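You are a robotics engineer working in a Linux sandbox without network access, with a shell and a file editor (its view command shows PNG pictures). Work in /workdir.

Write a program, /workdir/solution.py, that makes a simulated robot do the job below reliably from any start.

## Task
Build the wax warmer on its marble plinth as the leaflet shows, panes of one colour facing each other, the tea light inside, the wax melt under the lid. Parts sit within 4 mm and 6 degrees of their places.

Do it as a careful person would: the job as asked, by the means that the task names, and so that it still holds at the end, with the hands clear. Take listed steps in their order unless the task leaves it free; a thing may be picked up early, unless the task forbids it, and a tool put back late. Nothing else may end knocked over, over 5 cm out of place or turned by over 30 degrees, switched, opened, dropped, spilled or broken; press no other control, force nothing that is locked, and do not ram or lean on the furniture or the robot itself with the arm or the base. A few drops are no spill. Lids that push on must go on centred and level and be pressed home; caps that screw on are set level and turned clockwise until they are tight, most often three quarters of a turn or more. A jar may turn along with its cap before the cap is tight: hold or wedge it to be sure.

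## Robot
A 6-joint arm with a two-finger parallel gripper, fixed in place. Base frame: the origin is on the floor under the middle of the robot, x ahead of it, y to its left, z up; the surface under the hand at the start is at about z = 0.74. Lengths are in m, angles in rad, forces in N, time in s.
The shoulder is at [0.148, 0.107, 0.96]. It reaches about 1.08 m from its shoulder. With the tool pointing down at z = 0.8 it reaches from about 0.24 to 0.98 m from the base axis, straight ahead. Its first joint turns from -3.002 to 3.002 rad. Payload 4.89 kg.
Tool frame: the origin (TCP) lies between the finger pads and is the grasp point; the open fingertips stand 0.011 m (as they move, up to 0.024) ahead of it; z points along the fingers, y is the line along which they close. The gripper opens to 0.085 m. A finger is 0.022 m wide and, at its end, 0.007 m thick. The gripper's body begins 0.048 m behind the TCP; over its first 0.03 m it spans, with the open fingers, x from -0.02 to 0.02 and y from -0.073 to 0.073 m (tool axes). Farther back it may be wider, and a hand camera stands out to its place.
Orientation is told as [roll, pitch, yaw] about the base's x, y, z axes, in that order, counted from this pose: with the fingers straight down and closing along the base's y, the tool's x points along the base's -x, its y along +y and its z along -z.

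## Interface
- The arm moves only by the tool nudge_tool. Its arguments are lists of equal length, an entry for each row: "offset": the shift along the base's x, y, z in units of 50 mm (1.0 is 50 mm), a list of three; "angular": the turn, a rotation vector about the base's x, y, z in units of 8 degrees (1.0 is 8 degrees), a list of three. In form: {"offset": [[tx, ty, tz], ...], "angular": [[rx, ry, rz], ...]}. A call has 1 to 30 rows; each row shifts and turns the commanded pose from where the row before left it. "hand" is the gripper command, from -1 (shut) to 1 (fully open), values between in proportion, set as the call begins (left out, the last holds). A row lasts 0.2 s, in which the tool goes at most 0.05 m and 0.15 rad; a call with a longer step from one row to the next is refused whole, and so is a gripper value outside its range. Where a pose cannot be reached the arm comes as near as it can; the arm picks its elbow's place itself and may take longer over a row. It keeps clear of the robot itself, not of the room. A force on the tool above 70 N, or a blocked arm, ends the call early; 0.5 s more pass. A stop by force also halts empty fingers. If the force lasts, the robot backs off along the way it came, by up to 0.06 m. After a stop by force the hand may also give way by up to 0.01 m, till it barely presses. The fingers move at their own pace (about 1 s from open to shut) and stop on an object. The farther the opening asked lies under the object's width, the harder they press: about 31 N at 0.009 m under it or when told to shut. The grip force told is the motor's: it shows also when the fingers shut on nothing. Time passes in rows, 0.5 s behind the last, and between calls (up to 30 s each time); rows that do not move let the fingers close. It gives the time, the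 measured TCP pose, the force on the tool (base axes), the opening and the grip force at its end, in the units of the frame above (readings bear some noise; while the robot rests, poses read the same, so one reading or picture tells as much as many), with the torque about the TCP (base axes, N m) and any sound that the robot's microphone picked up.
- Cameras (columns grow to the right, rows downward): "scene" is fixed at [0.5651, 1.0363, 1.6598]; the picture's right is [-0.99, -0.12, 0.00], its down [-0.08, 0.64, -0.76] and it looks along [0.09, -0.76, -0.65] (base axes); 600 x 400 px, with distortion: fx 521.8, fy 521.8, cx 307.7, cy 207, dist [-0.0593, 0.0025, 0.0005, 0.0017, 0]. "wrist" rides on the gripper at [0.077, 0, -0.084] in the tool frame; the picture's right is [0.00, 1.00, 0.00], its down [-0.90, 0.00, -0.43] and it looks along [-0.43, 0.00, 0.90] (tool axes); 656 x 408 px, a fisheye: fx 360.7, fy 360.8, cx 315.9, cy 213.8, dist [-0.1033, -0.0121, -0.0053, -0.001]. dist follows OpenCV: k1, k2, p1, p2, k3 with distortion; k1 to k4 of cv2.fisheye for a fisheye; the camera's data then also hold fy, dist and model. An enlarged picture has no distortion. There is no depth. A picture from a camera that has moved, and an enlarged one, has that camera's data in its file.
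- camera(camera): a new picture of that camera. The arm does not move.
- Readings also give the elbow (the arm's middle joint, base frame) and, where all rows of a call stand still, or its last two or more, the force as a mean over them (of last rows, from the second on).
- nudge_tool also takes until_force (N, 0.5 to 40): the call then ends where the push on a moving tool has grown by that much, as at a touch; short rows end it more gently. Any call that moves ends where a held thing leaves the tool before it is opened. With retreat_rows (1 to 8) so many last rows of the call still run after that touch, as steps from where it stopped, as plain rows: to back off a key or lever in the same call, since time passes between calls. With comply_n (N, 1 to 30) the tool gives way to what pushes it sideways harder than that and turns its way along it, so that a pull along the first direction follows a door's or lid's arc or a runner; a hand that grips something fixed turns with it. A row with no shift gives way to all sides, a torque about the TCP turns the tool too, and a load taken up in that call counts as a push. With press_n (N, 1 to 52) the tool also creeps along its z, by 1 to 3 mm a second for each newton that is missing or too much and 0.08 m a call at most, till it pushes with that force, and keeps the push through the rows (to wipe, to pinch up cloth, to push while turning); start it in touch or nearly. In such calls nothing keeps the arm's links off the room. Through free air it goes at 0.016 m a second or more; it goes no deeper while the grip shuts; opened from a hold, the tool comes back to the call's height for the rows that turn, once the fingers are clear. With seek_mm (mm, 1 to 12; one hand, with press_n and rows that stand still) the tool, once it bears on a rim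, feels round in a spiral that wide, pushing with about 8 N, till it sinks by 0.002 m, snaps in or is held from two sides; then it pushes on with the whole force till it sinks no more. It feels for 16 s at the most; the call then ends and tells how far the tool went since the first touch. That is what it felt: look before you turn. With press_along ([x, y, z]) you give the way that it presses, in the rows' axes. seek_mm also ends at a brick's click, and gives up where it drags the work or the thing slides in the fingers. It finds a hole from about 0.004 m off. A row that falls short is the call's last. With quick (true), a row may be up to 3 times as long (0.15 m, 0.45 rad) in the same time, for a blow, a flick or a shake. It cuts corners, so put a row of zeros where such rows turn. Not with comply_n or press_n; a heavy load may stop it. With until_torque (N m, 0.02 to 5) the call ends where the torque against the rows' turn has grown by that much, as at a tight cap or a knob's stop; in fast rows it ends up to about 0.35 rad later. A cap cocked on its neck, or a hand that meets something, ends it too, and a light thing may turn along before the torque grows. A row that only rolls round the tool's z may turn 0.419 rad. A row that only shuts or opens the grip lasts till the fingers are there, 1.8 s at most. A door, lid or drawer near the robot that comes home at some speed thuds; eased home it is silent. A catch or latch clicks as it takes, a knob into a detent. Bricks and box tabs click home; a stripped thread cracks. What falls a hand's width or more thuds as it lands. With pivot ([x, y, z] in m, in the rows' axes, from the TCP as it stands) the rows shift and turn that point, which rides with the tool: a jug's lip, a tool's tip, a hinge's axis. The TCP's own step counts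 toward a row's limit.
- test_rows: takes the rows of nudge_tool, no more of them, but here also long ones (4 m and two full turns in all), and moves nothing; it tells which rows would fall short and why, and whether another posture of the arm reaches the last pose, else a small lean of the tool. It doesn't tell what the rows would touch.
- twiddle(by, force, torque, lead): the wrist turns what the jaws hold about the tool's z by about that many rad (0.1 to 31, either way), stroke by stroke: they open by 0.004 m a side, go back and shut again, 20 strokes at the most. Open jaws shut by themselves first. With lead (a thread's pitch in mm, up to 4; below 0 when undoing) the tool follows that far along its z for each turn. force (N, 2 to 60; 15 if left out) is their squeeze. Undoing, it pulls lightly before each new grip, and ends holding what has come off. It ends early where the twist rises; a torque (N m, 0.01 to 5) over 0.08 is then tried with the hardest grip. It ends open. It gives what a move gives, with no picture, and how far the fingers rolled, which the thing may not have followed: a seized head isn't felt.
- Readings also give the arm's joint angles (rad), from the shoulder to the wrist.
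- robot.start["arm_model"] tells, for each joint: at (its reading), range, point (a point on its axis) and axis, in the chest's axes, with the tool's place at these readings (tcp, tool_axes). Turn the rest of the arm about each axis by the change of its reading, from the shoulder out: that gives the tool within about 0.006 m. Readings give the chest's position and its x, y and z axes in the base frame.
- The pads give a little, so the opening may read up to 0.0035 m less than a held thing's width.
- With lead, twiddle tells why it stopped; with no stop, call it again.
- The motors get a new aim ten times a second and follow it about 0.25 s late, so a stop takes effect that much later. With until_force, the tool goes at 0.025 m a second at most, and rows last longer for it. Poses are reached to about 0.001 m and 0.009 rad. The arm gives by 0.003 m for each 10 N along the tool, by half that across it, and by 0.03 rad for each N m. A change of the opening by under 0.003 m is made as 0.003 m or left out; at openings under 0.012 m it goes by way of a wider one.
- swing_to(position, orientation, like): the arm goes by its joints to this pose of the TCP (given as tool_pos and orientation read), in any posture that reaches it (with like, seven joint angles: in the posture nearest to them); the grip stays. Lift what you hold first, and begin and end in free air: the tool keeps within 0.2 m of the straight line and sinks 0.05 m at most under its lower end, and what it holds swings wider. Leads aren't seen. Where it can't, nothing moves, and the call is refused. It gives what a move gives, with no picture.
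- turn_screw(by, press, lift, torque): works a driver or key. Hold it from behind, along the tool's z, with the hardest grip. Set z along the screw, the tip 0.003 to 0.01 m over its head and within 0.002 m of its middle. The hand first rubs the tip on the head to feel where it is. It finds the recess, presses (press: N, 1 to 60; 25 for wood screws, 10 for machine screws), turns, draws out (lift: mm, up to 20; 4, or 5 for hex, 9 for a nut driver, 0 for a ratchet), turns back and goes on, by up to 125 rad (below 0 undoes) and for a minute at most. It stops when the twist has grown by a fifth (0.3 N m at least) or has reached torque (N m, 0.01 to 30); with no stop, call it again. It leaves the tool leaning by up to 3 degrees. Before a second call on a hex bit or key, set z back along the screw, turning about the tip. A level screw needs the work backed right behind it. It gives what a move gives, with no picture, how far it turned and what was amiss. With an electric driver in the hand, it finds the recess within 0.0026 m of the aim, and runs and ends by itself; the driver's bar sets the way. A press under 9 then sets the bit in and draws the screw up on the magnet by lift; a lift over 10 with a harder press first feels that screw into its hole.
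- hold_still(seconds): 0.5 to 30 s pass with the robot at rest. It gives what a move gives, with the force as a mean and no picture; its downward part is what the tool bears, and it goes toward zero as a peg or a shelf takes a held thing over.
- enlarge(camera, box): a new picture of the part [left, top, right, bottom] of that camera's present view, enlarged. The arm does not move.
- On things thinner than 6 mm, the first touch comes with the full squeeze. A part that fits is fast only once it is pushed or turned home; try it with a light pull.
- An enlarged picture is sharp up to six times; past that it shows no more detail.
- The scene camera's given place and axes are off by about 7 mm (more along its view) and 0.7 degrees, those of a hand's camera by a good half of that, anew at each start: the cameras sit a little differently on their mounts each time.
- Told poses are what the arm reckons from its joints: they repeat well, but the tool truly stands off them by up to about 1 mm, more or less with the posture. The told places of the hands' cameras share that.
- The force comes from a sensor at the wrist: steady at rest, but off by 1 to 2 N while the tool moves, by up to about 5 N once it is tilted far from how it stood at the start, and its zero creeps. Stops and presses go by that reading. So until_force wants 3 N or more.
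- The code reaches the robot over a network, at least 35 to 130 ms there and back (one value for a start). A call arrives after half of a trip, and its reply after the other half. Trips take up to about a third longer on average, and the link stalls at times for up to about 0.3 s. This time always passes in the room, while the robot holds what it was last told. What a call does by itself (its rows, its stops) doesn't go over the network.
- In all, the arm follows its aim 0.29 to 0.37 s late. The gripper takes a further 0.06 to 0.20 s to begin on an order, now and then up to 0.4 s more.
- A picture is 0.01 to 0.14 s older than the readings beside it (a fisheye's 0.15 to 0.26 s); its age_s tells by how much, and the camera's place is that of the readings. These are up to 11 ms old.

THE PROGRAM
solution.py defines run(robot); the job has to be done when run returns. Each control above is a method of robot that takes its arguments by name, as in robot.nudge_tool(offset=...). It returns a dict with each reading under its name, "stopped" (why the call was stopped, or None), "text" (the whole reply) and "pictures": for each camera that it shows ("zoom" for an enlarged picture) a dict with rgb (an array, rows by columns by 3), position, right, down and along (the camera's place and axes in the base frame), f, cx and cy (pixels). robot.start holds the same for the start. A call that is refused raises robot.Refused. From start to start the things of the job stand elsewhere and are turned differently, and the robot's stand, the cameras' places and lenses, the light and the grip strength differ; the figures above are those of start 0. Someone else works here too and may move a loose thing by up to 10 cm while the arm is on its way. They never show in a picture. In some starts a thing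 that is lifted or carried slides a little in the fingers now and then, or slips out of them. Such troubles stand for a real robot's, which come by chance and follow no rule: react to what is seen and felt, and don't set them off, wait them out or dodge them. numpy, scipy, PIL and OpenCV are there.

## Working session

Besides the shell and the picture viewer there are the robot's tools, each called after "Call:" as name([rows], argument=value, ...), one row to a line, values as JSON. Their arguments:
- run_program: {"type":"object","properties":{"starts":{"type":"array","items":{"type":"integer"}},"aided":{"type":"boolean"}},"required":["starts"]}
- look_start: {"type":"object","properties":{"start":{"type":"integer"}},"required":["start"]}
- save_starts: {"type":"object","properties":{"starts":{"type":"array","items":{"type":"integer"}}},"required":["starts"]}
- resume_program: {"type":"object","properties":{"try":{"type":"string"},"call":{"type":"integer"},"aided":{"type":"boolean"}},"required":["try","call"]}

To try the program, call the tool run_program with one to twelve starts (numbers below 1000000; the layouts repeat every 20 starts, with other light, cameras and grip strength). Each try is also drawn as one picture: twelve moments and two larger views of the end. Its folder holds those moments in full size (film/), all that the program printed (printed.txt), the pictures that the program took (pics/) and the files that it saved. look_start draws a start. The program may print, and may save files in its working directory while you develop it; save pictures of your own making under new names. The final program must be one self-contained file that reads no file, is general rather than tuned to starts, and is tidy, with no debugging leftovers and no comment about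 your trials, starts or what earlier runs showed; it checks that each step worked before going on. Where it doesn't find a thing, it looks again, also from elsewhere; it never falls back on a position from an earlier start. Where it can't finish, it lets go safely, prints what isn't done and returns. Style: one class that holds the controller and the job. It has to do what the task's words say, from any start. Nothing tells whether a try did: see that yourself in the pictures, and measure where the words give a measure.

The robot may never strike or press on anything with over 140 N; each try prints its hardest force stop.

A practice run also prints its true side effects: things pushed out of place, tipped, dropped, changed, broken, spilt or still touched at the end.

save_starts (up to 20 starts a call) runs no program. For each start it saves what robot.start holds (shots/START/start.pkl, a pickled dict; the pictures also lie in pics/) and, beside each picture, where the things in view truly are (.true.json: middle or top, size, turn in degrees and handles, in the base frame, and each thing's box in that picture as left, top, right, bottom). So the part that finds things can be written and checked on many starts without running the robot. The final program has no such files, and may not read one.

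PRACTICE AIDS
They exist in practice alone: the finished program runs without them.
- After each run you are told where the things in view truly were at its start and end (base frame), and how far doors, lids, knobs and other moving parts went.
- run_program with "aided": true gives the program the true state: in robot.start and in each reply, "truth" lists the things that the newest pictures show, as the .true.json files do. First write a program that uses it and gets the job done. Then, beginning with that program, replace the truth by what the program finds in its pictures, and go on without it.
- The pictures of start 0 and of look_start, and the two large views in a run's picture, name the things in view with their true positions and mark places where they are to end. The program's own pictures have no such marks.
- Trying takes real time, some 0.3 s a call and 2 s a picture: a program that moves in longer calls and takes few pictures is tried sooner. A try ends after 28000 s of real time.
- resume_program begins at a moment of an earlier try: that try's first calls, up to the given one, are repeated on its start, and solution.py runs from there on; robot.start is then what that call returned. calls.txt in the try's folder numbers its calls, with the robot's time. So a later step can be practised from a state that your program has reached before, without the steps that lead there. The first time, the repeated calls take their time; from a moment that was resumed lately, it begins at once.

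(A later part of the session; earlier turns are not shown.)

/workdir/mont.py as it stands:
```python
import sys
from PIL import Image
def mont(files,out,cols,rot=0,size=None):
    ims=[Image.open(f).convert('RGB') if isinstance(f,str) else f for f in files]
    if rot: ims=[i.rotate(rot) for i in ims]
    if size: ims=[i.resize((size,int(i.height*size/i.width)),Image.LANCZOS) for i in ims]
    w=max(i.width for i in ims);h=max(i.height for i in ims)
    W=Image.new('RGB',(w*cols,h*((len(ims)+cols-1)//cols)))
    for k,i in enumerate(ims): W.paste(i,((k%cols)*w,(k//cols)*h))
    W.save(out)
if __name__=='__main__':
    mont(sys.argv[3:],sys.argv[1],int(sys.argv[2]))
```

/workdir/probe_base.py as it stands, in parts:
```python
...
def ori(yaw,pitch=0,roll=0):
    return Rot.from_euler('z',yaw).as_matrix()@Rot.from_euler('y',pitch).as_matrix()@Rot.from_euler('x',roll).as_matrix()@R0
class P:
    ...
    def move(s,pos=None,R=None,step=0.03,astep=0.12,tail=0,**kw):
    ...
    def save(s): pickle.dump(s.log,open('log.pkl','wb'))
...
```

```bash
cd /workdir; head -22 runs/004_start3/printed.txt; ls runs/004_start3; python3 -c "
from mont import *
import pickle,numpy as np
L=pickle.load(open('runs/004_start3/log.pkl','rb'))
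for i,l in enumerate(L): print(i,l['tag'],l['rgb'].shape,l['f'],l['cx'],l['cy'],l['age_s'],l['position'],l['tp'], np.round(l['tR'].T@(l['position']-l['tp']),4))
mont([Image.fromarray(l['rgb']) for l in L[10:19]],'pics/a.png',3)
mont([Image.fromarray(l['rgb']) for l in L[19:]],'pics/b.png',3)
"
```

```text
[ 0.0767  0.0003 -0.0843] [[ 4.000e-04 -9.029e-01 -4.297e-01]
 [ 1.000e+00  1.000e-04  6.000e-04]
 [-5.000e-04 -4.297e-01  9.029e-01]]
moved 3.3 [0.5836, -0.0977, 0.9996] [0.002, 0.001, 0.0] [0.3, 0.5, 0.0] [-0.08, 0.03, 0.02] 0.0852 0.1 None
hold 4.4 [0.5837, -0.0974, 0.9997] [0.0, 0.0, 0.0] [-0.2, 0.4, 0.3] [-0.06, -0.05, 0.01] 0.0852 0.1 None
hold 5.5 [0.5837, -0.0974, 0.9996] [0.0, 0.0, 0.0] [-0.3, 0.2, 0.3] [-0.04, -0.05, 0.0] 0.0852 0.1 None
hold 6.6 [0.5837, -0.0974, 0.9996] [0.0, 0.0, 0.0] [-0.3, 0.3, 0.2] [-0.05, -0.06, 0.01] 0.0852 0.0 None
moved 8.0 [0.5829, -0.0981, 0.92] [0.0, 0.001, 0.0] [-0.2, 0.0, 0.8] [0.01, -0.05, 0.04] 0.0852 0.0 None
hold 9.1 [0.5828, -0.098, 0.9202] [0.0, 0.0, 0.0] [-0.2, 0.0, 0.9] [0.0, -0.06, 0.04] 0.0852 0.1 None
hold 10.2 [0.5828, -0.098, 0.9202] [0.0, 0.0, 0.0] [-0.2, 0.0, 0.9] [0.01, -0.04, 0.03] 0.0852 0.1 None
hold 11.3 [0.5828, -0.098, 0.9202] [0.0, 0.0, 0.0] [-0.2, 0.1, 0.8] [-0.01, -0.04, 0.03] 0.0852 0.1 None
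moved 0 12.2 [0.5828, -0.098, 0.9202] [0.0, 0.0, 0.0] [0.0, 0.2, 0.8] [-0.01, 0.0, 0.03] 0.0852 0.1 None
hold 13.8 [0.5828, -0.098, 0.9202] [0.0, 0.0, 0.0] [-0.1, -0.1, 0.9] [0.03, -0.03, 0.04] 0.0852 0.0 None
moved 1.5 17.3 [0.5828, -0.0979, 0.9202] [0.002, -0.002, 1.501] [0.0, 0.4, 0.6] [-0.07, -0.01, 0.02] 0.0852 0.2 None
hold 18.9 [0.5828, -0.0979, 0.9203] [0.002, -0.002, 1.499] [-0.4, 0.5, 0.5] [-0.08, -0.05, 0.01] 0.0852 0.1 None
moved 0.7 21.1 [0.5829, -0.0979, 0.9204] [0.002, -0.002, 0.7] [0.2, -0.3, 0.2] [0.05, 0.01, 0.02] 0.0852 0.1 None
hold 22.7 [0.5829, -0.0979, 0.9203] [0.002, 0.0, 0.702] [0.0, -0.1, 0.3] [0.02, -0.01, 0.02] 0.0852 0.0 None
moved -0.7 26.0 [0.5827, -0.0977, 0.9203] [-0.006, 0.005, -0.7] [0.2, -0.4, 0.4] [0.06, 0.03, 0.0] 0.0852 0.1 None
hold 27.6 [0.5827, -0.0977, 0.9203] [-0.005, 0.005, -0.698] [0.3, -0.6, 0.3] [0.1, 0.03, 0.01] 0.0852 0.1 None
moved -1.5 29.8 [0.5832, -0.0979, 0.9206] [0.002, -0.009, -1.499] [0.0, 0.5, 0.4] [-0.09, -0.03, 0.03] 0.0852 0.0 None
hold 31.4 [0.5832, -0.0979, 0.9205] [0.002, -0.009, -1.498] [0.2, 0.2, 0.3] [-0.03, 0.0, 0.02] 0.0852 0.0 None
moved 34.9 [0.6317, -0.0982, 0.9202] [-0.005, 0.007, -0.005] [-0.7, 0.3, 0.5] [-0.04, -0.11, 0.01] 0.0852 0.1 None
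calls.txt
film
film.png
log.pkl
pics
printed.txt
solution.py
0 plinth (656, 656, 3) 952.2 330.8 492.0 0.178 [ 0.5063 -0.0977  1.0042] [ 0.5828 -0.098   0.9202] [ 0.0765  0.0003 -0.084 ]
1 plinth (656, 656, 3) 947.3 355.8 498.2 0.166 [ 0.5778 -0.1743  1.0045] [ 0.5828 -0.0979  0.9203] [ 0.0764 -0.0003 -0.0844]
2 plinth (656, 656, 3) 675.4 329.1 479.0 0.156 [ 0.5243 -0.1474  1.0044] [ 0.5829 -0.0979  0.9203] [ 0.0767  0.0002 -0.0841]
3 plinth (656, 656, 3) 676.6 331.8 475.6 0.168 [ 0.5247 -0.0479  1.0049] [ 0.5827 -0.0977  0.9203] [ 0.0769  0.0005 -0.0842]
4 plinth (656, 656, 3) 940.6 310.8 502.8 0.158 [ 0.5775 -0.0202  1.004 ] [ 0.5832 -0.0979  0.9205] [ 0.0772  0.0001 -0.0842]
5 plinth (656, 656, 3) 859.2 329.2 660.8 0.17 [ 0.5556 -0.0971  1.005 ] [ 0.6316 -0.0982  0.9203] [ 0.0766  0.0001 -0.0842]
6 plinth (656, 656, 3) 1038.4 334.3 317.4 0.16 [ 0.4571 -0.0979  1.0038] [ 0.5336 -0.0979  0.9196] [ 0.0767  0.0003 -0.084 ]
7 plinth (656, 656, 3) 1173.7 333.4 591.1 0.184 [ 0.5064 -0.0979  1.0642] [ 0.5832 -0.0979  0.9802] [ 0.077   0.0003 -0.0838]
8 plinth (656, 656, 3) 1039.1 103.8 560.2 0.164 [ 0.5057 -0.1476  1.0337] [ 0.5824 -0.148   0.9499] [ 0.0763  0.0002 -0.0842]
9 plinth (656, 656, 3) 1034.0 561.1 560.0 0.154 [ 0.5061 -0.048   1.0339] [ 0.5833 -0.0478  0.9499] [ 0.0769  0.0002 -0.0842]
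10 socket (656, 656, 3) 1861.0 330.4 1234.5 0.178 [ 0.5378 -0.1427  0.9239] [ 0.6143 -0.1431  0.8396] [ 0.0765  0.0004 -0.0843]
11 socket (656, 656, 3) 2106.6 330.6 271.8 0.168 [ 0.4617 -0.1431  0.9046] [ 0.5386 -0.1431  0.8203] [ 0.0769 -0.     -0.0843]
12 recess (656, 656, 3) 1354.5 -64.9 -61.9 0.155 [ 0.4617 -0.1431  0.9046] [ 0.5386 -0.1431  0.8203] [ 0.0769 -0.     -0.0843]
13 frame (656, 656, 3) 837.6 329.1 674.0 0.182 [ 0.3896 -0.0215  0.9844] [ 0.4662 -0.0219  0.9003] [ 0.0766  0.0004 -0.0841]
14 fhole (656, 656, 3) 2294.2 337.1 263.7 0.172 [ 0.2857 -0.0663  0.8944] [ 0.3622 -0.067   0.81  ] [ 0.0767  0.0002 -0.0842]
15 posttop (656, 656, 3) 2008.7 340.4 1312.7 0.165 [0.6131 0.0634 1.0053] [0.6898 0.0626 0.9208] [ 0.0769  0.0003 -0.0843]
16 posttop (656, 656, 3) 2447.2 337.7 176.4 0.156 [0.5369 0.0636 1.0039] [0.6134 0.0628 0.9194] [ 0.0767  0.0003 -0.0843]
17 posttopside (656, 656, 3) 2447.2 337.7 211.9 0.164 [0.4393 0.0633 0.8921] [0.5532 0.0632 0.8994] [ 0.0769 -0.0001 -0.0843]
18 postside (656, 656, 3) 813.0 331.7 533.5 0.151 [0.4393 0.0633 0.8921] [0.5532 0.0632 0.8994] [ 0.0769 -0.0001 -0.0843]
19 panetop (656, 656, 3) 552.0 330.3 541.0 0.176 [ 0.5043 -0.2611  0.9749] [ 0.5705 -0.2231  0.8904] [ 0.0766  0.0001 -0.0843]
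20 melting dish (656, 656, 3) 1275.7 331.5 317.3 0.155 [ 0.5692 -0.5001  0.9143] [ 0.6462 -0.5009  0.8305] [ 0.077   0.0004 -0.0838]
21 melting dish side (656, 656, 3) 993.4 337.1 376.0 0.181 [ 0.5026 -0.501   0.792 ] [ 0.6166 -0.5005  0.8   ] [ 0.0771  0.0004 -0.0843]
22 wax melt (656, 656, 3) 1274.6 331.3 315.6 0.174 [ 0.4598 -0.4636  0.9127] [ 0.5369 -0.4641  0.8292] [ 0.0765  0.0003 -0.084 ]
23 cream tea light (656, 656, 3) 1273.5 331.5 309.7 0.166 [ 0.6418 -0.3502  0.9145] [ 0.7184 -0.3511  0.8301] [ 0.0768  0.0007 -0.0842]
24 candle cup (656, 656, 3) 1274.6 335.2 317.3 0.17 [ 0.6001 -0.2342  0.9144] [ 0.6767 -0.2347  0.8302] [ 0.0768  0.0003 -0.084 ]
25 pierced lid (656, 656, 3) 1282.3 337.3 313.2 0.16 [0.4803 0.3077 0.9147] [0.557  0.308  0.8307] [ 0.0769  0.0001 -0.0838]
26 pierced lid side (656, 656, 3) 998.1 335.6 376.0 0.177 [0.4127 0.3084 0.7927] [0.5268 0.3084 0.8004] [ 0.077   0.0003 -0.0846]
```

View /workdir/pics/a.png

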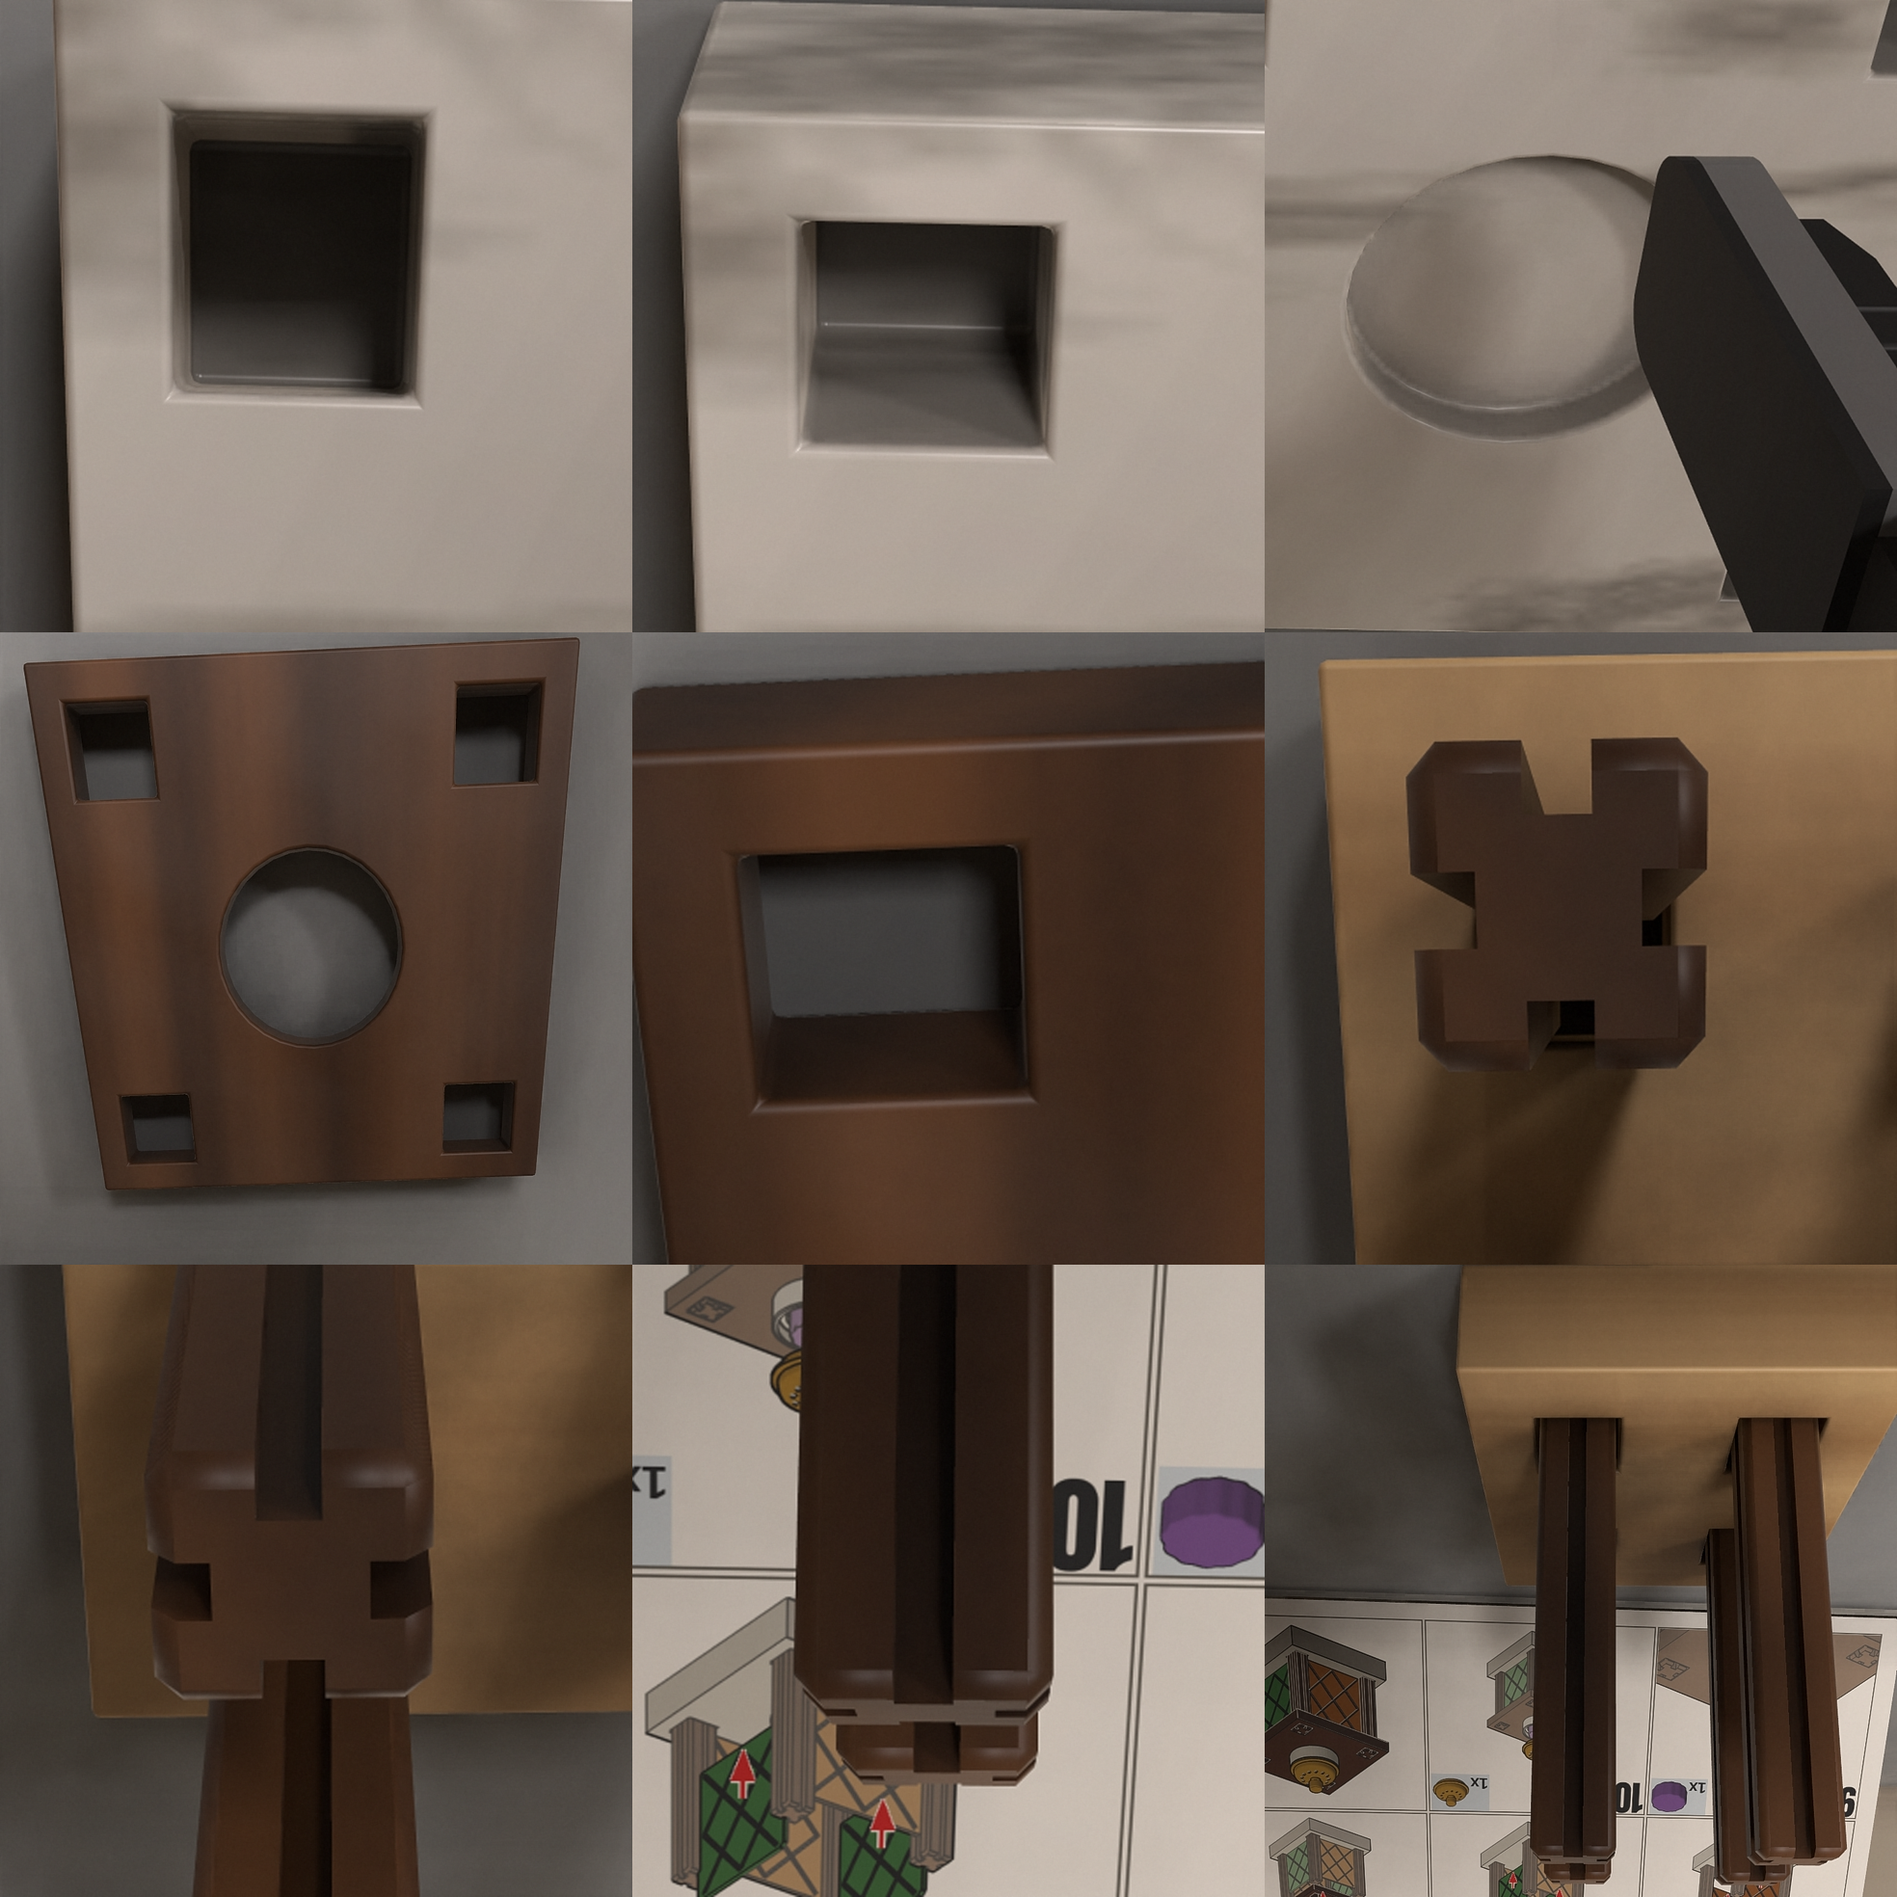

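View /workdir/pics/b.png

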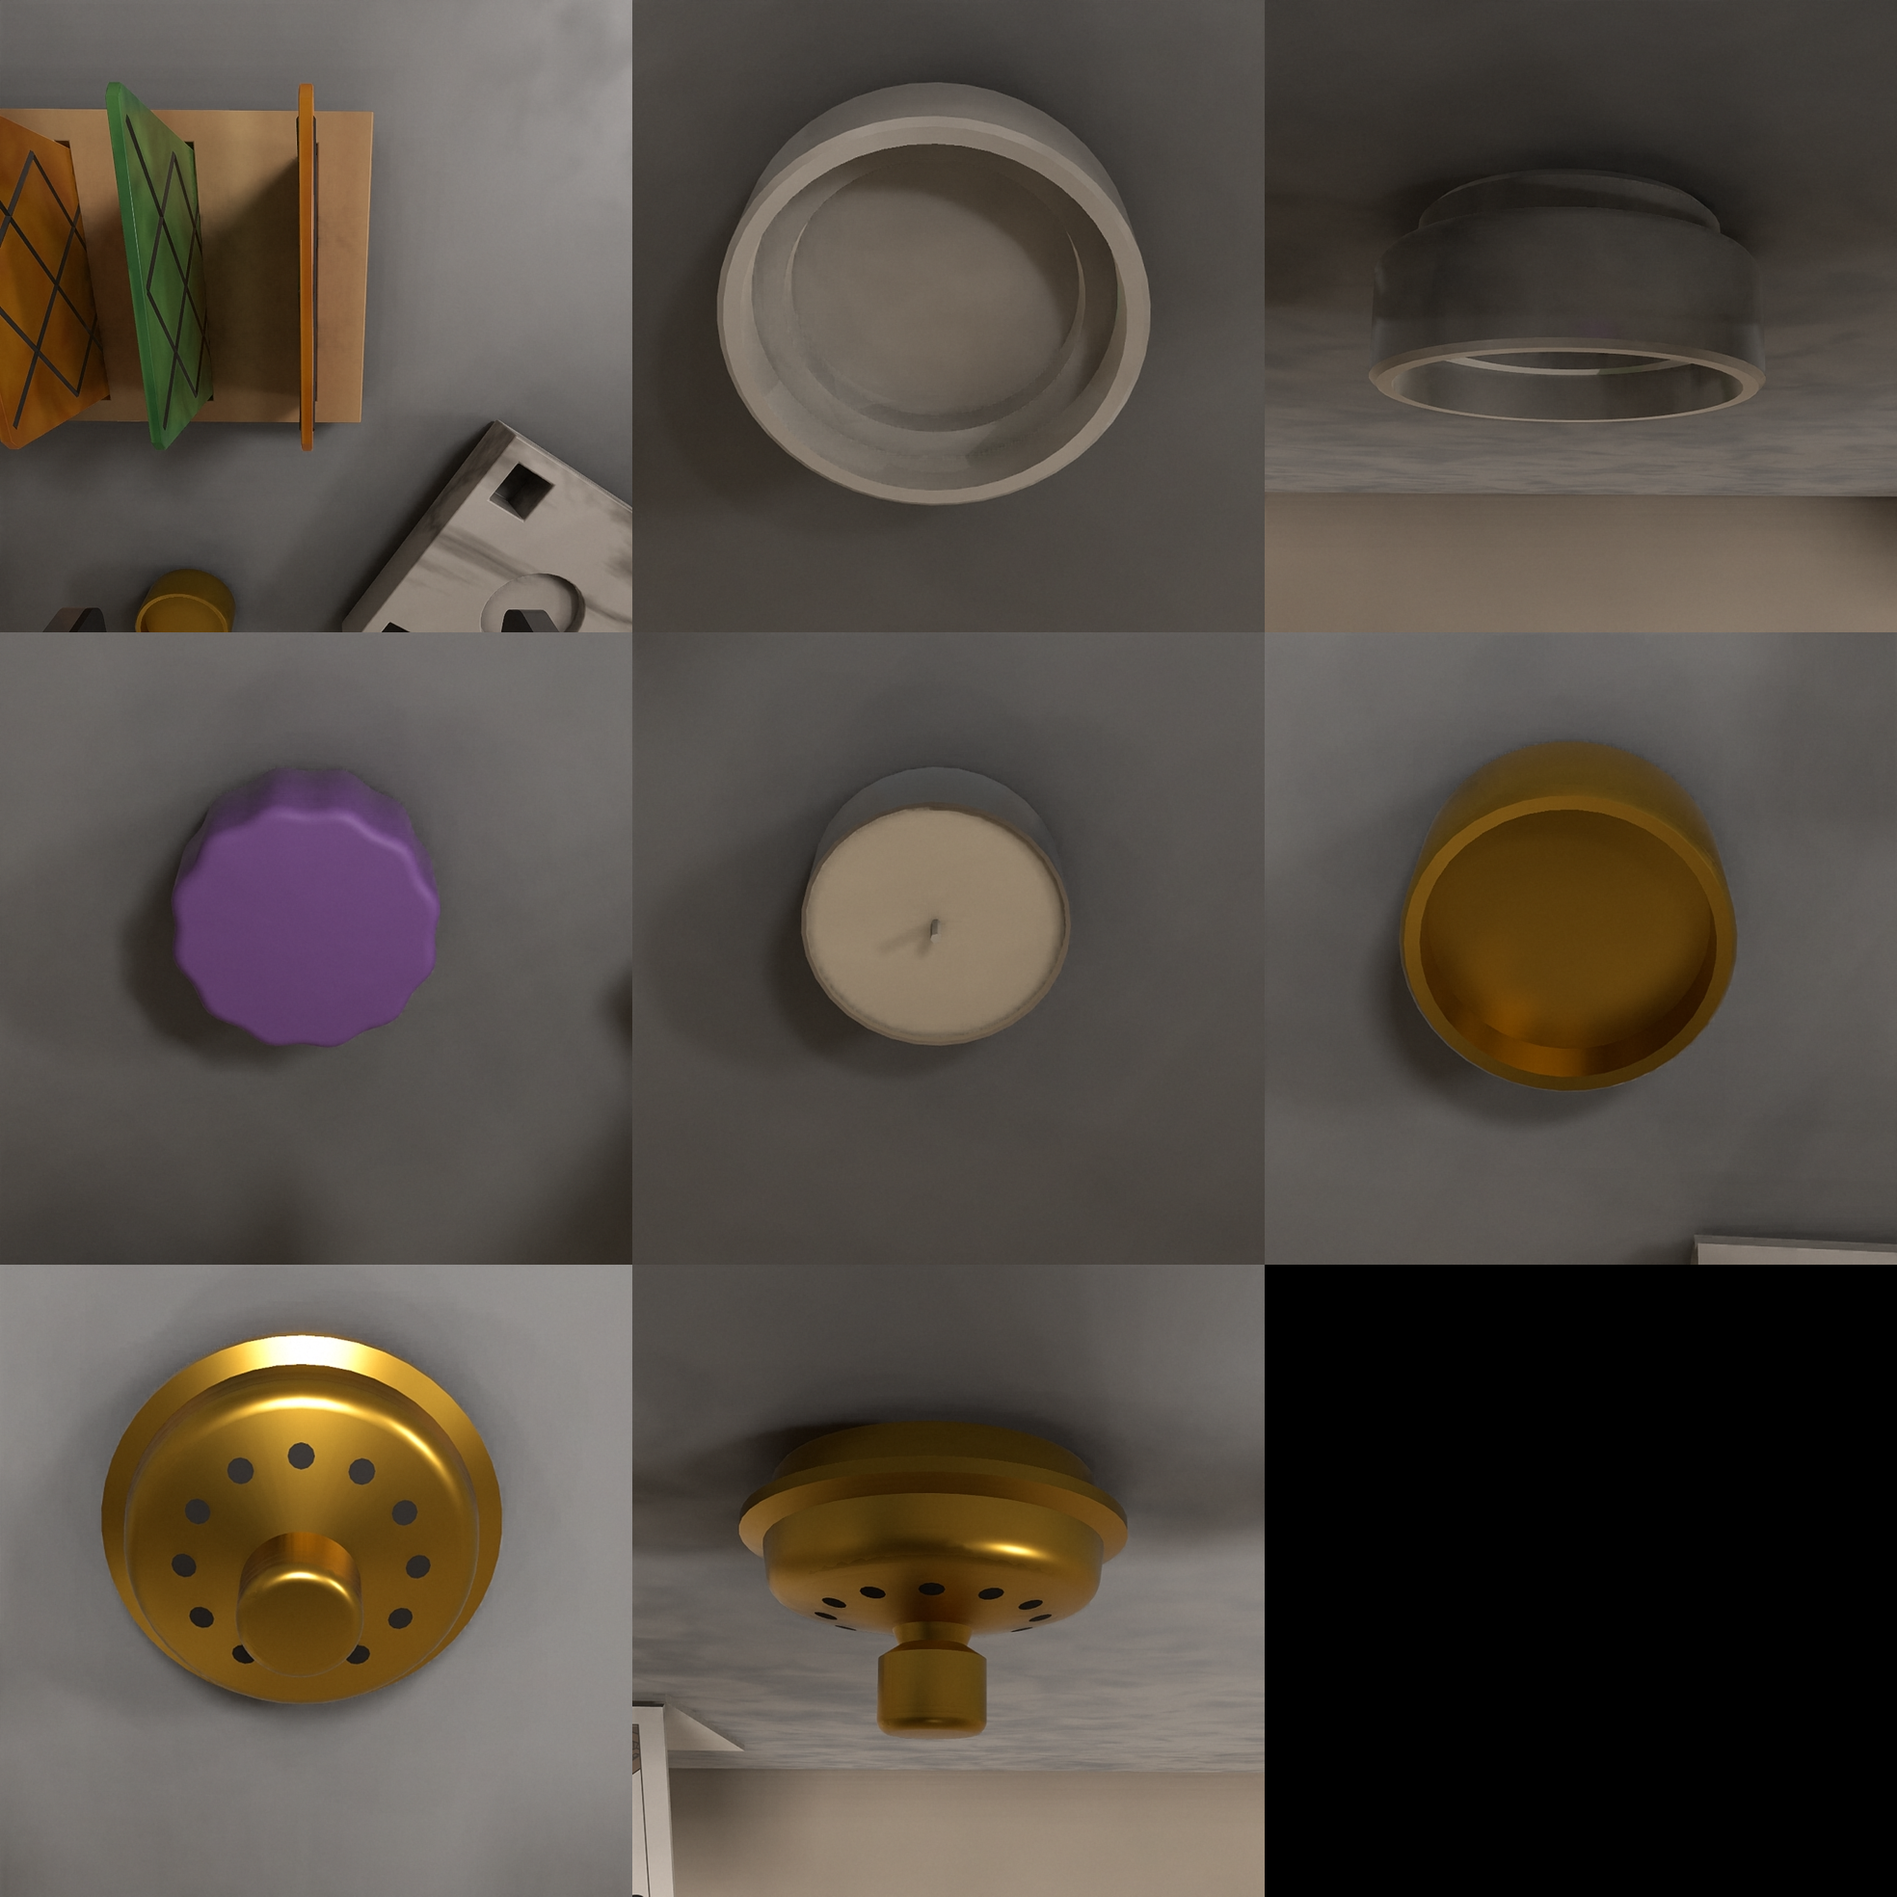

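```bash
cd /workdir; cat > t1.py <<'EOF'
import pickle,numpy as np,cv2
from scipy.optimize import least_squares
from scipy.spatial.transform import Rotation as Rot
from scipy.ndimage import map_coordinates, gaussian_filter
L=pickle.load(open('runs/004_start3/log.pkl','rb'))
def cam(l,x):
    A=np.c_[l['right'],l['down'],l['along']]
    u,_,vt=np.linalg.svd(A);A=u@vt
    return l['position']+A@x[:3], A@Rot.from_rotvec(x[3:6]).as_matrix()
def pr(l,x,P):
    p,A=cam(l,x); d=(P-p)@A
    return np.c_[l['cx']+l['f']*d[:,0]/d[:,2], l['cy']+l['f']*d[:,1]/d[:,2]]
def model(g):
    # sockets only + outer
    pitch,hw,ho=g
    P=[];T=[];N=[];K=[]
    s=np.linspace(-0.7,0.7,8)
    for cx in(-1,1):
        for cy in(-1,1):
            for n in([1,0],[-1,0],[0,1],[0,-1]):
                n=np.array(n);t=np.array([-n[1],n[0]])
                for a in s:
                    P.append(np.r_[np.array([cx,cy])*pitch+n*hw+t*a*0.009,0]);T.append(np.r_[t,0]);N.append(np.r_[n,0]);K.append(0)
    for n in([1,0],[-1,0],[0,1],[0,-1]):
        n=np.array(n);t=np.array([-n[1],n[0]])
        for a in np.linspace(-0.9,0.9,25):
            P.append(np.r_[n*ho+t*a*0.064,0]);T.append(np.r_[t,0]);N.append(np.r_[-n,0]);K.append(1)
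    return np.array(P),np.array(T),np.array(N),np.array(K)
def world(P,o):
    return P@Rot.from_euler('z',o[2]).as_matrix().T+[o[0],o[1],0.768]
x=np.r_[np.zeros(6),0.583,-0.098,np.radians(179),0.045,0.0097,0.0637]
V=L[:10]
G=[gaussian_filter(np.log(l['rgb'].astype(float).mean(2)+10),0.8) for l in V]
for rng in (25,15,8,4,3,3):
    P,T,N,K=model(x[9:]); M=[]
    for l,g in zip(V,G):
        W=world(P,x[6:9]); uv=pr(l,x,W); t=pr(l,x,world(P+T*1e-4,x[6:9]))-uv; n=np.c_[-t[:,1],t[:,0]]; n/=np.linalg.norm(n,axis=1)[:,None]
        b=pr(l,x,world(P+N*1e-4,x[6:9]))-uv; n*=np.sign((b*n).sum(1))[:,None]
        s=np.arange(-rng-1,rng+1.01,0.5); Q=uv[:,None]+s[None,:,None]*n[:,None]
        I=map_coordinates(g,[Q[...,1],Q[...,0]],order=1,mode='nearest'); D=I[:,2:]-I[:,:-2]; k=D.argmax(1).clip(1,D.shape[1]-2); i=np.arange(len(k))
        a,bb,c=D[i,k-1],D[i,k],D[i,k+1]; off=s[1:-1][k]+0.5*np.clip(0.5*(a-c)/(a-2*bb+c-1e-9),-1,1)
        ok=(bb>0.04)
        M.append((uv+off[:,None]*n,n,ok))
    def res(x,split=False):
        P,T,N,K=model(x[9:]); W=world(P,x[6:9])
        r=[((pr(l,x,W)-q)*n).sum(1)*ok for l,(q,n,ok) in zip(V,M)]
        if split: return r
        return np.r_[np.concatenate(r),(x[11]-0.0637)*1e4,x[:3]*50]
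    x=least_squares(res,x,loss='cauchy',f_scale=max(rng/6,0.7),x_scale=1e-3).x
    print(rng,np.round(x*1000,2),[round(float(np.median(np.abs(r[r!=0]))),2) for r in res(x,True)])
np.save('cal3.npy',x)
# per-view object pose
P,T,N,K=model(x[9:])
for l,(q,n,ok) in zip(V,M):
    f=lambda o:((pr(l,x,P@Rot.from_euler('z',o[2]).as_matrix().T+[o[0],o[1],o[3]])-q)*n).sum(1)*ok
    s=least_squares(f,np.r_[x[6:9],0.768],loss='cauchy',f_scale=0.7,x_scale=1e-3)
    r=f(s.x)
    print(np.round((s.x-np.r_[x[6:9],0.768])*1000,2),np.median(np.abs(r[r!=0])).round(2))
for l in L[:12]:
    A=np.c_[l['right'],l['down'],l['along']]; 
    print(np.round(Rot.from_matrix((l['tR'].T@A)@np.array([[0,-0.9029,-0.4297],[1,0,0],[0,-0.4297,0.9029]]).T).as_rotvec()*1000,1))
EOF
python3 t1.py
```

```text
25 [ 3.36000e+00  1.75000e+00  2.26000e+00 -4.21000e+00  6.80000e-01
 -5.83000e+00  5.82530e+02 -9.66300e+01  3.12408e+03  4.60000e+01
  9.42000e+00  6.40700e+01] [0.74, 0.51, 0.53, 0.61, 0.5, 0.63, 0.62, 0.77, 0.83, 0.46]
15 [ 3.25000e+00  1.76000e+00  2.44000e+00 -4.20000e+00  1.24000e+00
 -5.49000e+00  5.82550e+02 -9.65500e+01  3.12359e+03  4.60200e+01
  9.43000e+00  6.40000e+01] [0.62, 0.38, 0.57, 0.57, 0.48, 0.52, 0.43, 0.73, 0.72, 0.49]
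8 [ 3.2600e+00  1.6200e+00  2.4900e+00 -4.3400e+00  1.2400e+00 -5.6000e+00
  5.8252e+02 -9.6550e+01  3.1237e+03  4.6030e+01  9.4900e+00  6.3920e+01] [0.42, 0.3, 0.64, 0.29, 0.45, 0.3, 0.32, 0.58, 0.43, 0.53]
4 [ 3.28000e+00  1.63000e+00  2.43000e+00 -4.25000e+00  1.20000e+00
 -5.51000e+00  5.82510e+02 -9.65400e+01  3.12361e+03  4.60500e+01
  9.50000e+00  6.39200e+01] [0.34, 0.28, 0.69, 0.24, 0.42, 0.22, 0.33, 0.58, 0.36, 0.61]
3 [ 3.2900e+00  1.6400e+00  2.4100e+00 -4.2000e+00  1.1600e+00 -5.4300e+00
  5.8251e+02 -9.6540e+01  3.1235e+03  4.6050e+01  9.5000e+00  6.3920e+01] [0.35, 0.3, 0.66, 0.24, 0.36, 0.22, 0.32, 0.58, 0.38, 0.56]
3 [ 3.2900e+00  1.6400e+00  2.4100e+00 -4.2100e+00  1.1600e+00 -5.4200e+00
  5.8251e+02 -9.6540e+01  3.1235e+03  4.6050e+01  9.5000e+00  6.3920e+01] [0.35, 0.3, 0.66, 0.23, 0.36, 0.22, 0.32, 0.58, 0.37, 0.57]
[ 0.24 -0.01 -0.08 -0.09] 0.23
[-0.04 -0.05  0.35  0.2 ] 0.25
[-0.19 -0.3  -0.4  -0.03] 0.22
[ 0.13 -0.07  0.15 -0.07] 0.17
[-0.06  0.05 -0.07 -0.13] 0.23
[ 0.01 -0.02  0.13  0.03] 0.21
[-0.03  0.06 -0.14  0.25] 0.21
[-0.04 -0.09 -0.01 -0.32] 0.25
[ 0.2   0.04  0.34 -0.23] 0.39
[ 0.    0.13 -0.36 -0.14] 0.25
[-0.4 -0.4 -0.8]
[-0.7 -0.2 -0.5]
[ 0.2 -1.5  0.1]
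[-0.3 -0.3  0.5]
[1.3 0.6 0.2]
[-1.  -1.1 -0.2]
[-0.6 -1.1  0.2]
[-0.6 -1.4 -0. ]
[ 0.  -0.1 -0.6]
[-0.7 -1.  -0.8]
[-0.4  0.2  1.1]
[-0.6  0.   1.2]
```

```bash
cd /workdir; cat probe_base.py > solution.py; cat >> solution.py <<'EOF'
def run(robot):
    a=P(robot)
    def nd(d,w=(0,0,0),tag='',n=1,tail=0,**kw):
        a.last=robot.nudge_tool(offset=[list(np.array(d)/50/n)]*n+[[0,0,0]]*tail,angular=[list(np.array(w)/1000/np.radians(8)/n)]*n+[[0,0,0]]*tail,**kw)
        l=a.last; print(tag,d,w,l['time'],np.round((np.array(l['tool_pos'])-[0.6,-0.1,0.95])*1000,1),np.round(np.array(l['orientation'])*1000),l['joint angles'])
    a.move([0.6,-0.1,0.95],ori(0)); nd([0,0,0]); nd([0,0,0])
    for i in range(8): nd([0.2,0,0])
    for i in range(6): nd([-0.4,0,0])
    for i in range(4): nd([0,0.4,0])
    for i in range(4): nd([0,-0.4,0])
    for i in range(3): nd([0,0,0.4])
    for i in range(3): nd([0,0,-0.4])
    for i in range(5): nd([0,0,0],[3,0,0])
    for i in range(5): nd([0,0,0],[-3,0,0])
    for i in range(5): nd([0,0,0],[0,3,0])
    for i in range(5): nd([0,0,0],[0,-3,0])
    for i in range(3): nd([0,0,0],[0,0,3])
    for i in range(3): nd([0,0,0],[0,0,-3])
    for i in range(2):
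        nd([0,0,30],n=2); nd([0,0,-30],n=2); nd([0,0,0])
        nd([30,0,0],n=2); nd([-30,0,0],n=2); nd([0,0,0])
        nd([0,30,0],n=2); nd([0,-30,0],n=2); nd([0,0,0])
    nd([0,0,30],n=2)
    for i in range(6): nd([0,0,-5],n=2)
    nd([0,0,30],n=2)
    for i in range(3): nd([0,0,-10],n=2,until_force=5)
EOF
```

```text
(no output)
```

Call:
run_program(starts=[3])

```text
start 3: the program ran to its end; ended at 86 s after 86 calls; force stops 0; side effects: none; picture: runs/005_start3/film.png
truly, at the start (base frame, m): marble plinth middle [0.583, -0.098, 0.754], turned 179.0 degrees; grooved post middle [0.612, 0.111, 0.81], turned -89.0 degrees; grooved post middle [0.613, 0.063, 0.81], turned -89.0 degrees; grooved post middle [0.66, 0.112, 0.81], turned -89.0 degrees; grooved post middle [0.661, 0.064, 0.81], turned -89.0 degrees; orange pane middle [0.511, -0.258, 0.792], turned 30.0 degrees; green pane middle [0.531, -0.293, 0.792], turned 30.0 degrees; orange pane middle [0.551, -0.327, 0.792], turned 30.0 degrees; green pane middle [0.571, -0.362, 0.792], turned 30.0 degrees; top frame middle [0.406, -0.022, 0.747], turned 2.0 degrees; candle cup middle [0.676, -0.235, 0.751], turned 150.0 degrees; cream tea light middle [0.719, -0.351, 0.747], turned -77.0 degrees; melting dish middle [0.646, -0.501, 0.753], turned -68.0 degrees; wax melt middle [0.537, -0.464, 0.749], turned 133.0 degrees; pierced lid middle [0.557, 0.308, 0.759], turned -30.0 degrees; post block middle [0.637, 0.088, 0.755], turned -89.0 degrees
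truly, at the end (base frame, m): marble plinth middle [0.583, -0.098, 0.754], turned 179.0 degrees; grooved post middle [0.612, 0.111, 0.81], turned -89.0 degrees; grooved post middle [0.613, 0.063, 0.81], turned -89.0 degrees; grooved post middle [0.66, 0.112, 0.81], turned -89.0 degrees; grooved post middle [0.661, 0.064, 0.81], turned -89.0 degrees; orange pane middle [0.511, -0.258, 0.792], turned 30.0 degrees; green pane middle [0.531, -0.293, 0.792], turned 30.0 degrees; orange pane middle [0.551, -0.327, 0.792], turned 30.0 degrees; green pane middle [0.571, -0.362, 0.792], turned 30.0 degrees; top frame middle [0.406, -0.022, 0.747], turned 2.0 degrees; candle cup middle [0.676, -0.235, 0.751], turned 150.0 degrees; cream tea light middle [0.719, -0.351, 0.747], turned -77.0 degrees; melting dish middle [0.646, -0.501, 0.753], turned -68.0 degrees; wax melt middle [0.537, -0.464, 0.749], turned 133.0 degrees; pierced lid middle [0.557, 0.308, 0.759], turned -30.0 degrees; post block middle [0.637, 0.088, 0.755], turned -89.0 degrees
2  0.   0.2] [0. 0. 0.] [-0.429, 0.204, 0.0, 1.855, 2.059, 1.571, -0.431]
 [0, 30, 0] (0, 0, 0) 62.4 [-0.8 30.  -0.4] [-2.  0.  0.] [-0.377, 0.194, 0.0, 1.869, 2.063, 1.573, -0.379]
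 [0, -30, 0] (0, 0, 0) 63.5 [-0.9  0.   0.5] [2. 0. 0.] [-0.431, 0.202, 0.0, 1.855, 2.058, 1.569, -0.431]
 [0, 0, 0] (0, 0, 0) 64.4 [-0.9  0.1  0.5] [0. 0. 0.] [-0.431, 0.202, 0.0, 1.857, 2.059, 1.571, -0.431]
 [0, 0, 30] (0, 0, 0) 65.5 [-1.3  0.1 30.7] [0. 0. 0.] [-0.431, 0.169, 0.0, 1.812, 1.981, 1.571, -0.431]
 [0, 0, -30] (0, 0, 0) 66.7 [-0.4  0.   0.3] [0. 0. 0.] [-0.429, 0.204, 0.0, 1.855, 2.059, 1.571, -0.431]
 [0, 0, 0] (0, 0, 0) 67.6 [-0.5  0.   0.3] [0. 0. 0.] [-0.429, 0.202, 0.0, 1.857, 2.059, 1.571, -0.431]
 [30, 0, 0] (0, 0, 0) 68.7 [29.   0.4  0. ] [0. 2. 0.] [-0.407, 0.269, 0.0, 1.773, 2.039, 1.571, -0.408]
 [-30, 0, 0] (0, 0, 0) 69.8 [-0.2  0.1  0.4] [ 0. -2.  0.] [-0.429, 0.202, 0.0, 1.857, 2.061, 1.569, -0.431]
 [0, 0, 0] (0, 0, 0) 70.8 [-0.1  0.2  0.2] [0. 0. 0.] [-0.429, 0.204, 0.0, 1.855, 2.059, 1.571, -0.429]
 [0, 30, 0] (0, 0, 0) 71.9 [-0.7 30.1 -0.1] [-2.  0.  0.] [-0.377, 0.194, 0.0, 1.869, 2.063, 1.573, -0.377]
 [0, -30, 0] (0, 0, 0) 73.0 [-0.8 -0.1  0.5] [2. 0. 0.] [-0.431, 0.202, 0.0, 1.855, 2.058, 1.569, -0.431]
 [0, 0, 0] (0, 0, 0) 73.9 [-0.8  0.1  0.5] [0. 0. 0.] [-0.429, 0.202, 0.0, 1.857, 2.059, 1.571, -0.431]
 [0, 0, 30] (0, 0, 0) 75.0 [-1.   0.5 30.7] [0. 0. 0.] [-0.429, 0.169, 0.0, 1.812, 1.981, 1.571, -0.431]
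 [0, 0, -5] (0, 0, 0) 76.2 [-0.5 -0.1 25.4] [0. 0. 0.] [-0.429, 0.176, 0.0, 1.817, 1.995, 1.571, -0.431]
 [0, 0, -5] (0, 0, 0) 77.3 [-0.4  0.1 20.5] [0. 0. 0.] [-0.429, 0.182, 0.0, 1.826, 2.007, 1.571, -0.431]
 [0, 0, -5] (0, 0, 0) 78.4 [-0.5  0.1 14.9] [0. 0. 0.] [-0.429, 0.187, 0.0, 1.833, 2.021, 1.571, -0.431]
 [0, 0, -5] (0, 0, 0) 79.5 [-0.8  0.1  9.7] [0. 0. 0.] [-0.429, 0.192, 0.0, 1.841, 2.033, 1.571, -0.431]
 [0, 0, -5] (0, 0, 0) 80.7 [-0.8  0.3  5.9] [0. 0. 0.] [-0.429, 0.197, 0.0, 1.848, 2.046, 1.571, -0.431]
 [0, 0, -5] (0, 0, 0) 81.8 [-0.3  0.1  0.3] [0. 0. 0.] [-0.429, 0.204, 0.0, 1.855, 2.059, 1.571, -0.431]
 [0, 0, 30] (0, 0, 0) 82.9 [-0.6  0.4 30.4] [0. 0. 0.] [-0.429, 0.171, 0.0, 1.81, 1.983, 1.571, -0.431]
 [0, 0, -10] (0, 0, 0) 84.0 [-0.2  0.3 20.6] [0. 0. 0.] [-0.429, 0.182, 0.0, 1.824, 2.005, 1.571, -0.431]
 [0, 0, -10] (0, 0, 0) 85.2 [-0.3  0.4 10.3] [0. 0. 0.] [-0.429, 0.194, 0.0, 1.841, 2.033, 1.571, -0.429]
 [0, 0, -10] (0, 0, 0) 86.3 [-0.3  0.1  0.7] [0. 0. 0.] [-0.429, 0.202, 0.0, 1.855, 2.058, 1.571, -0.429]
```

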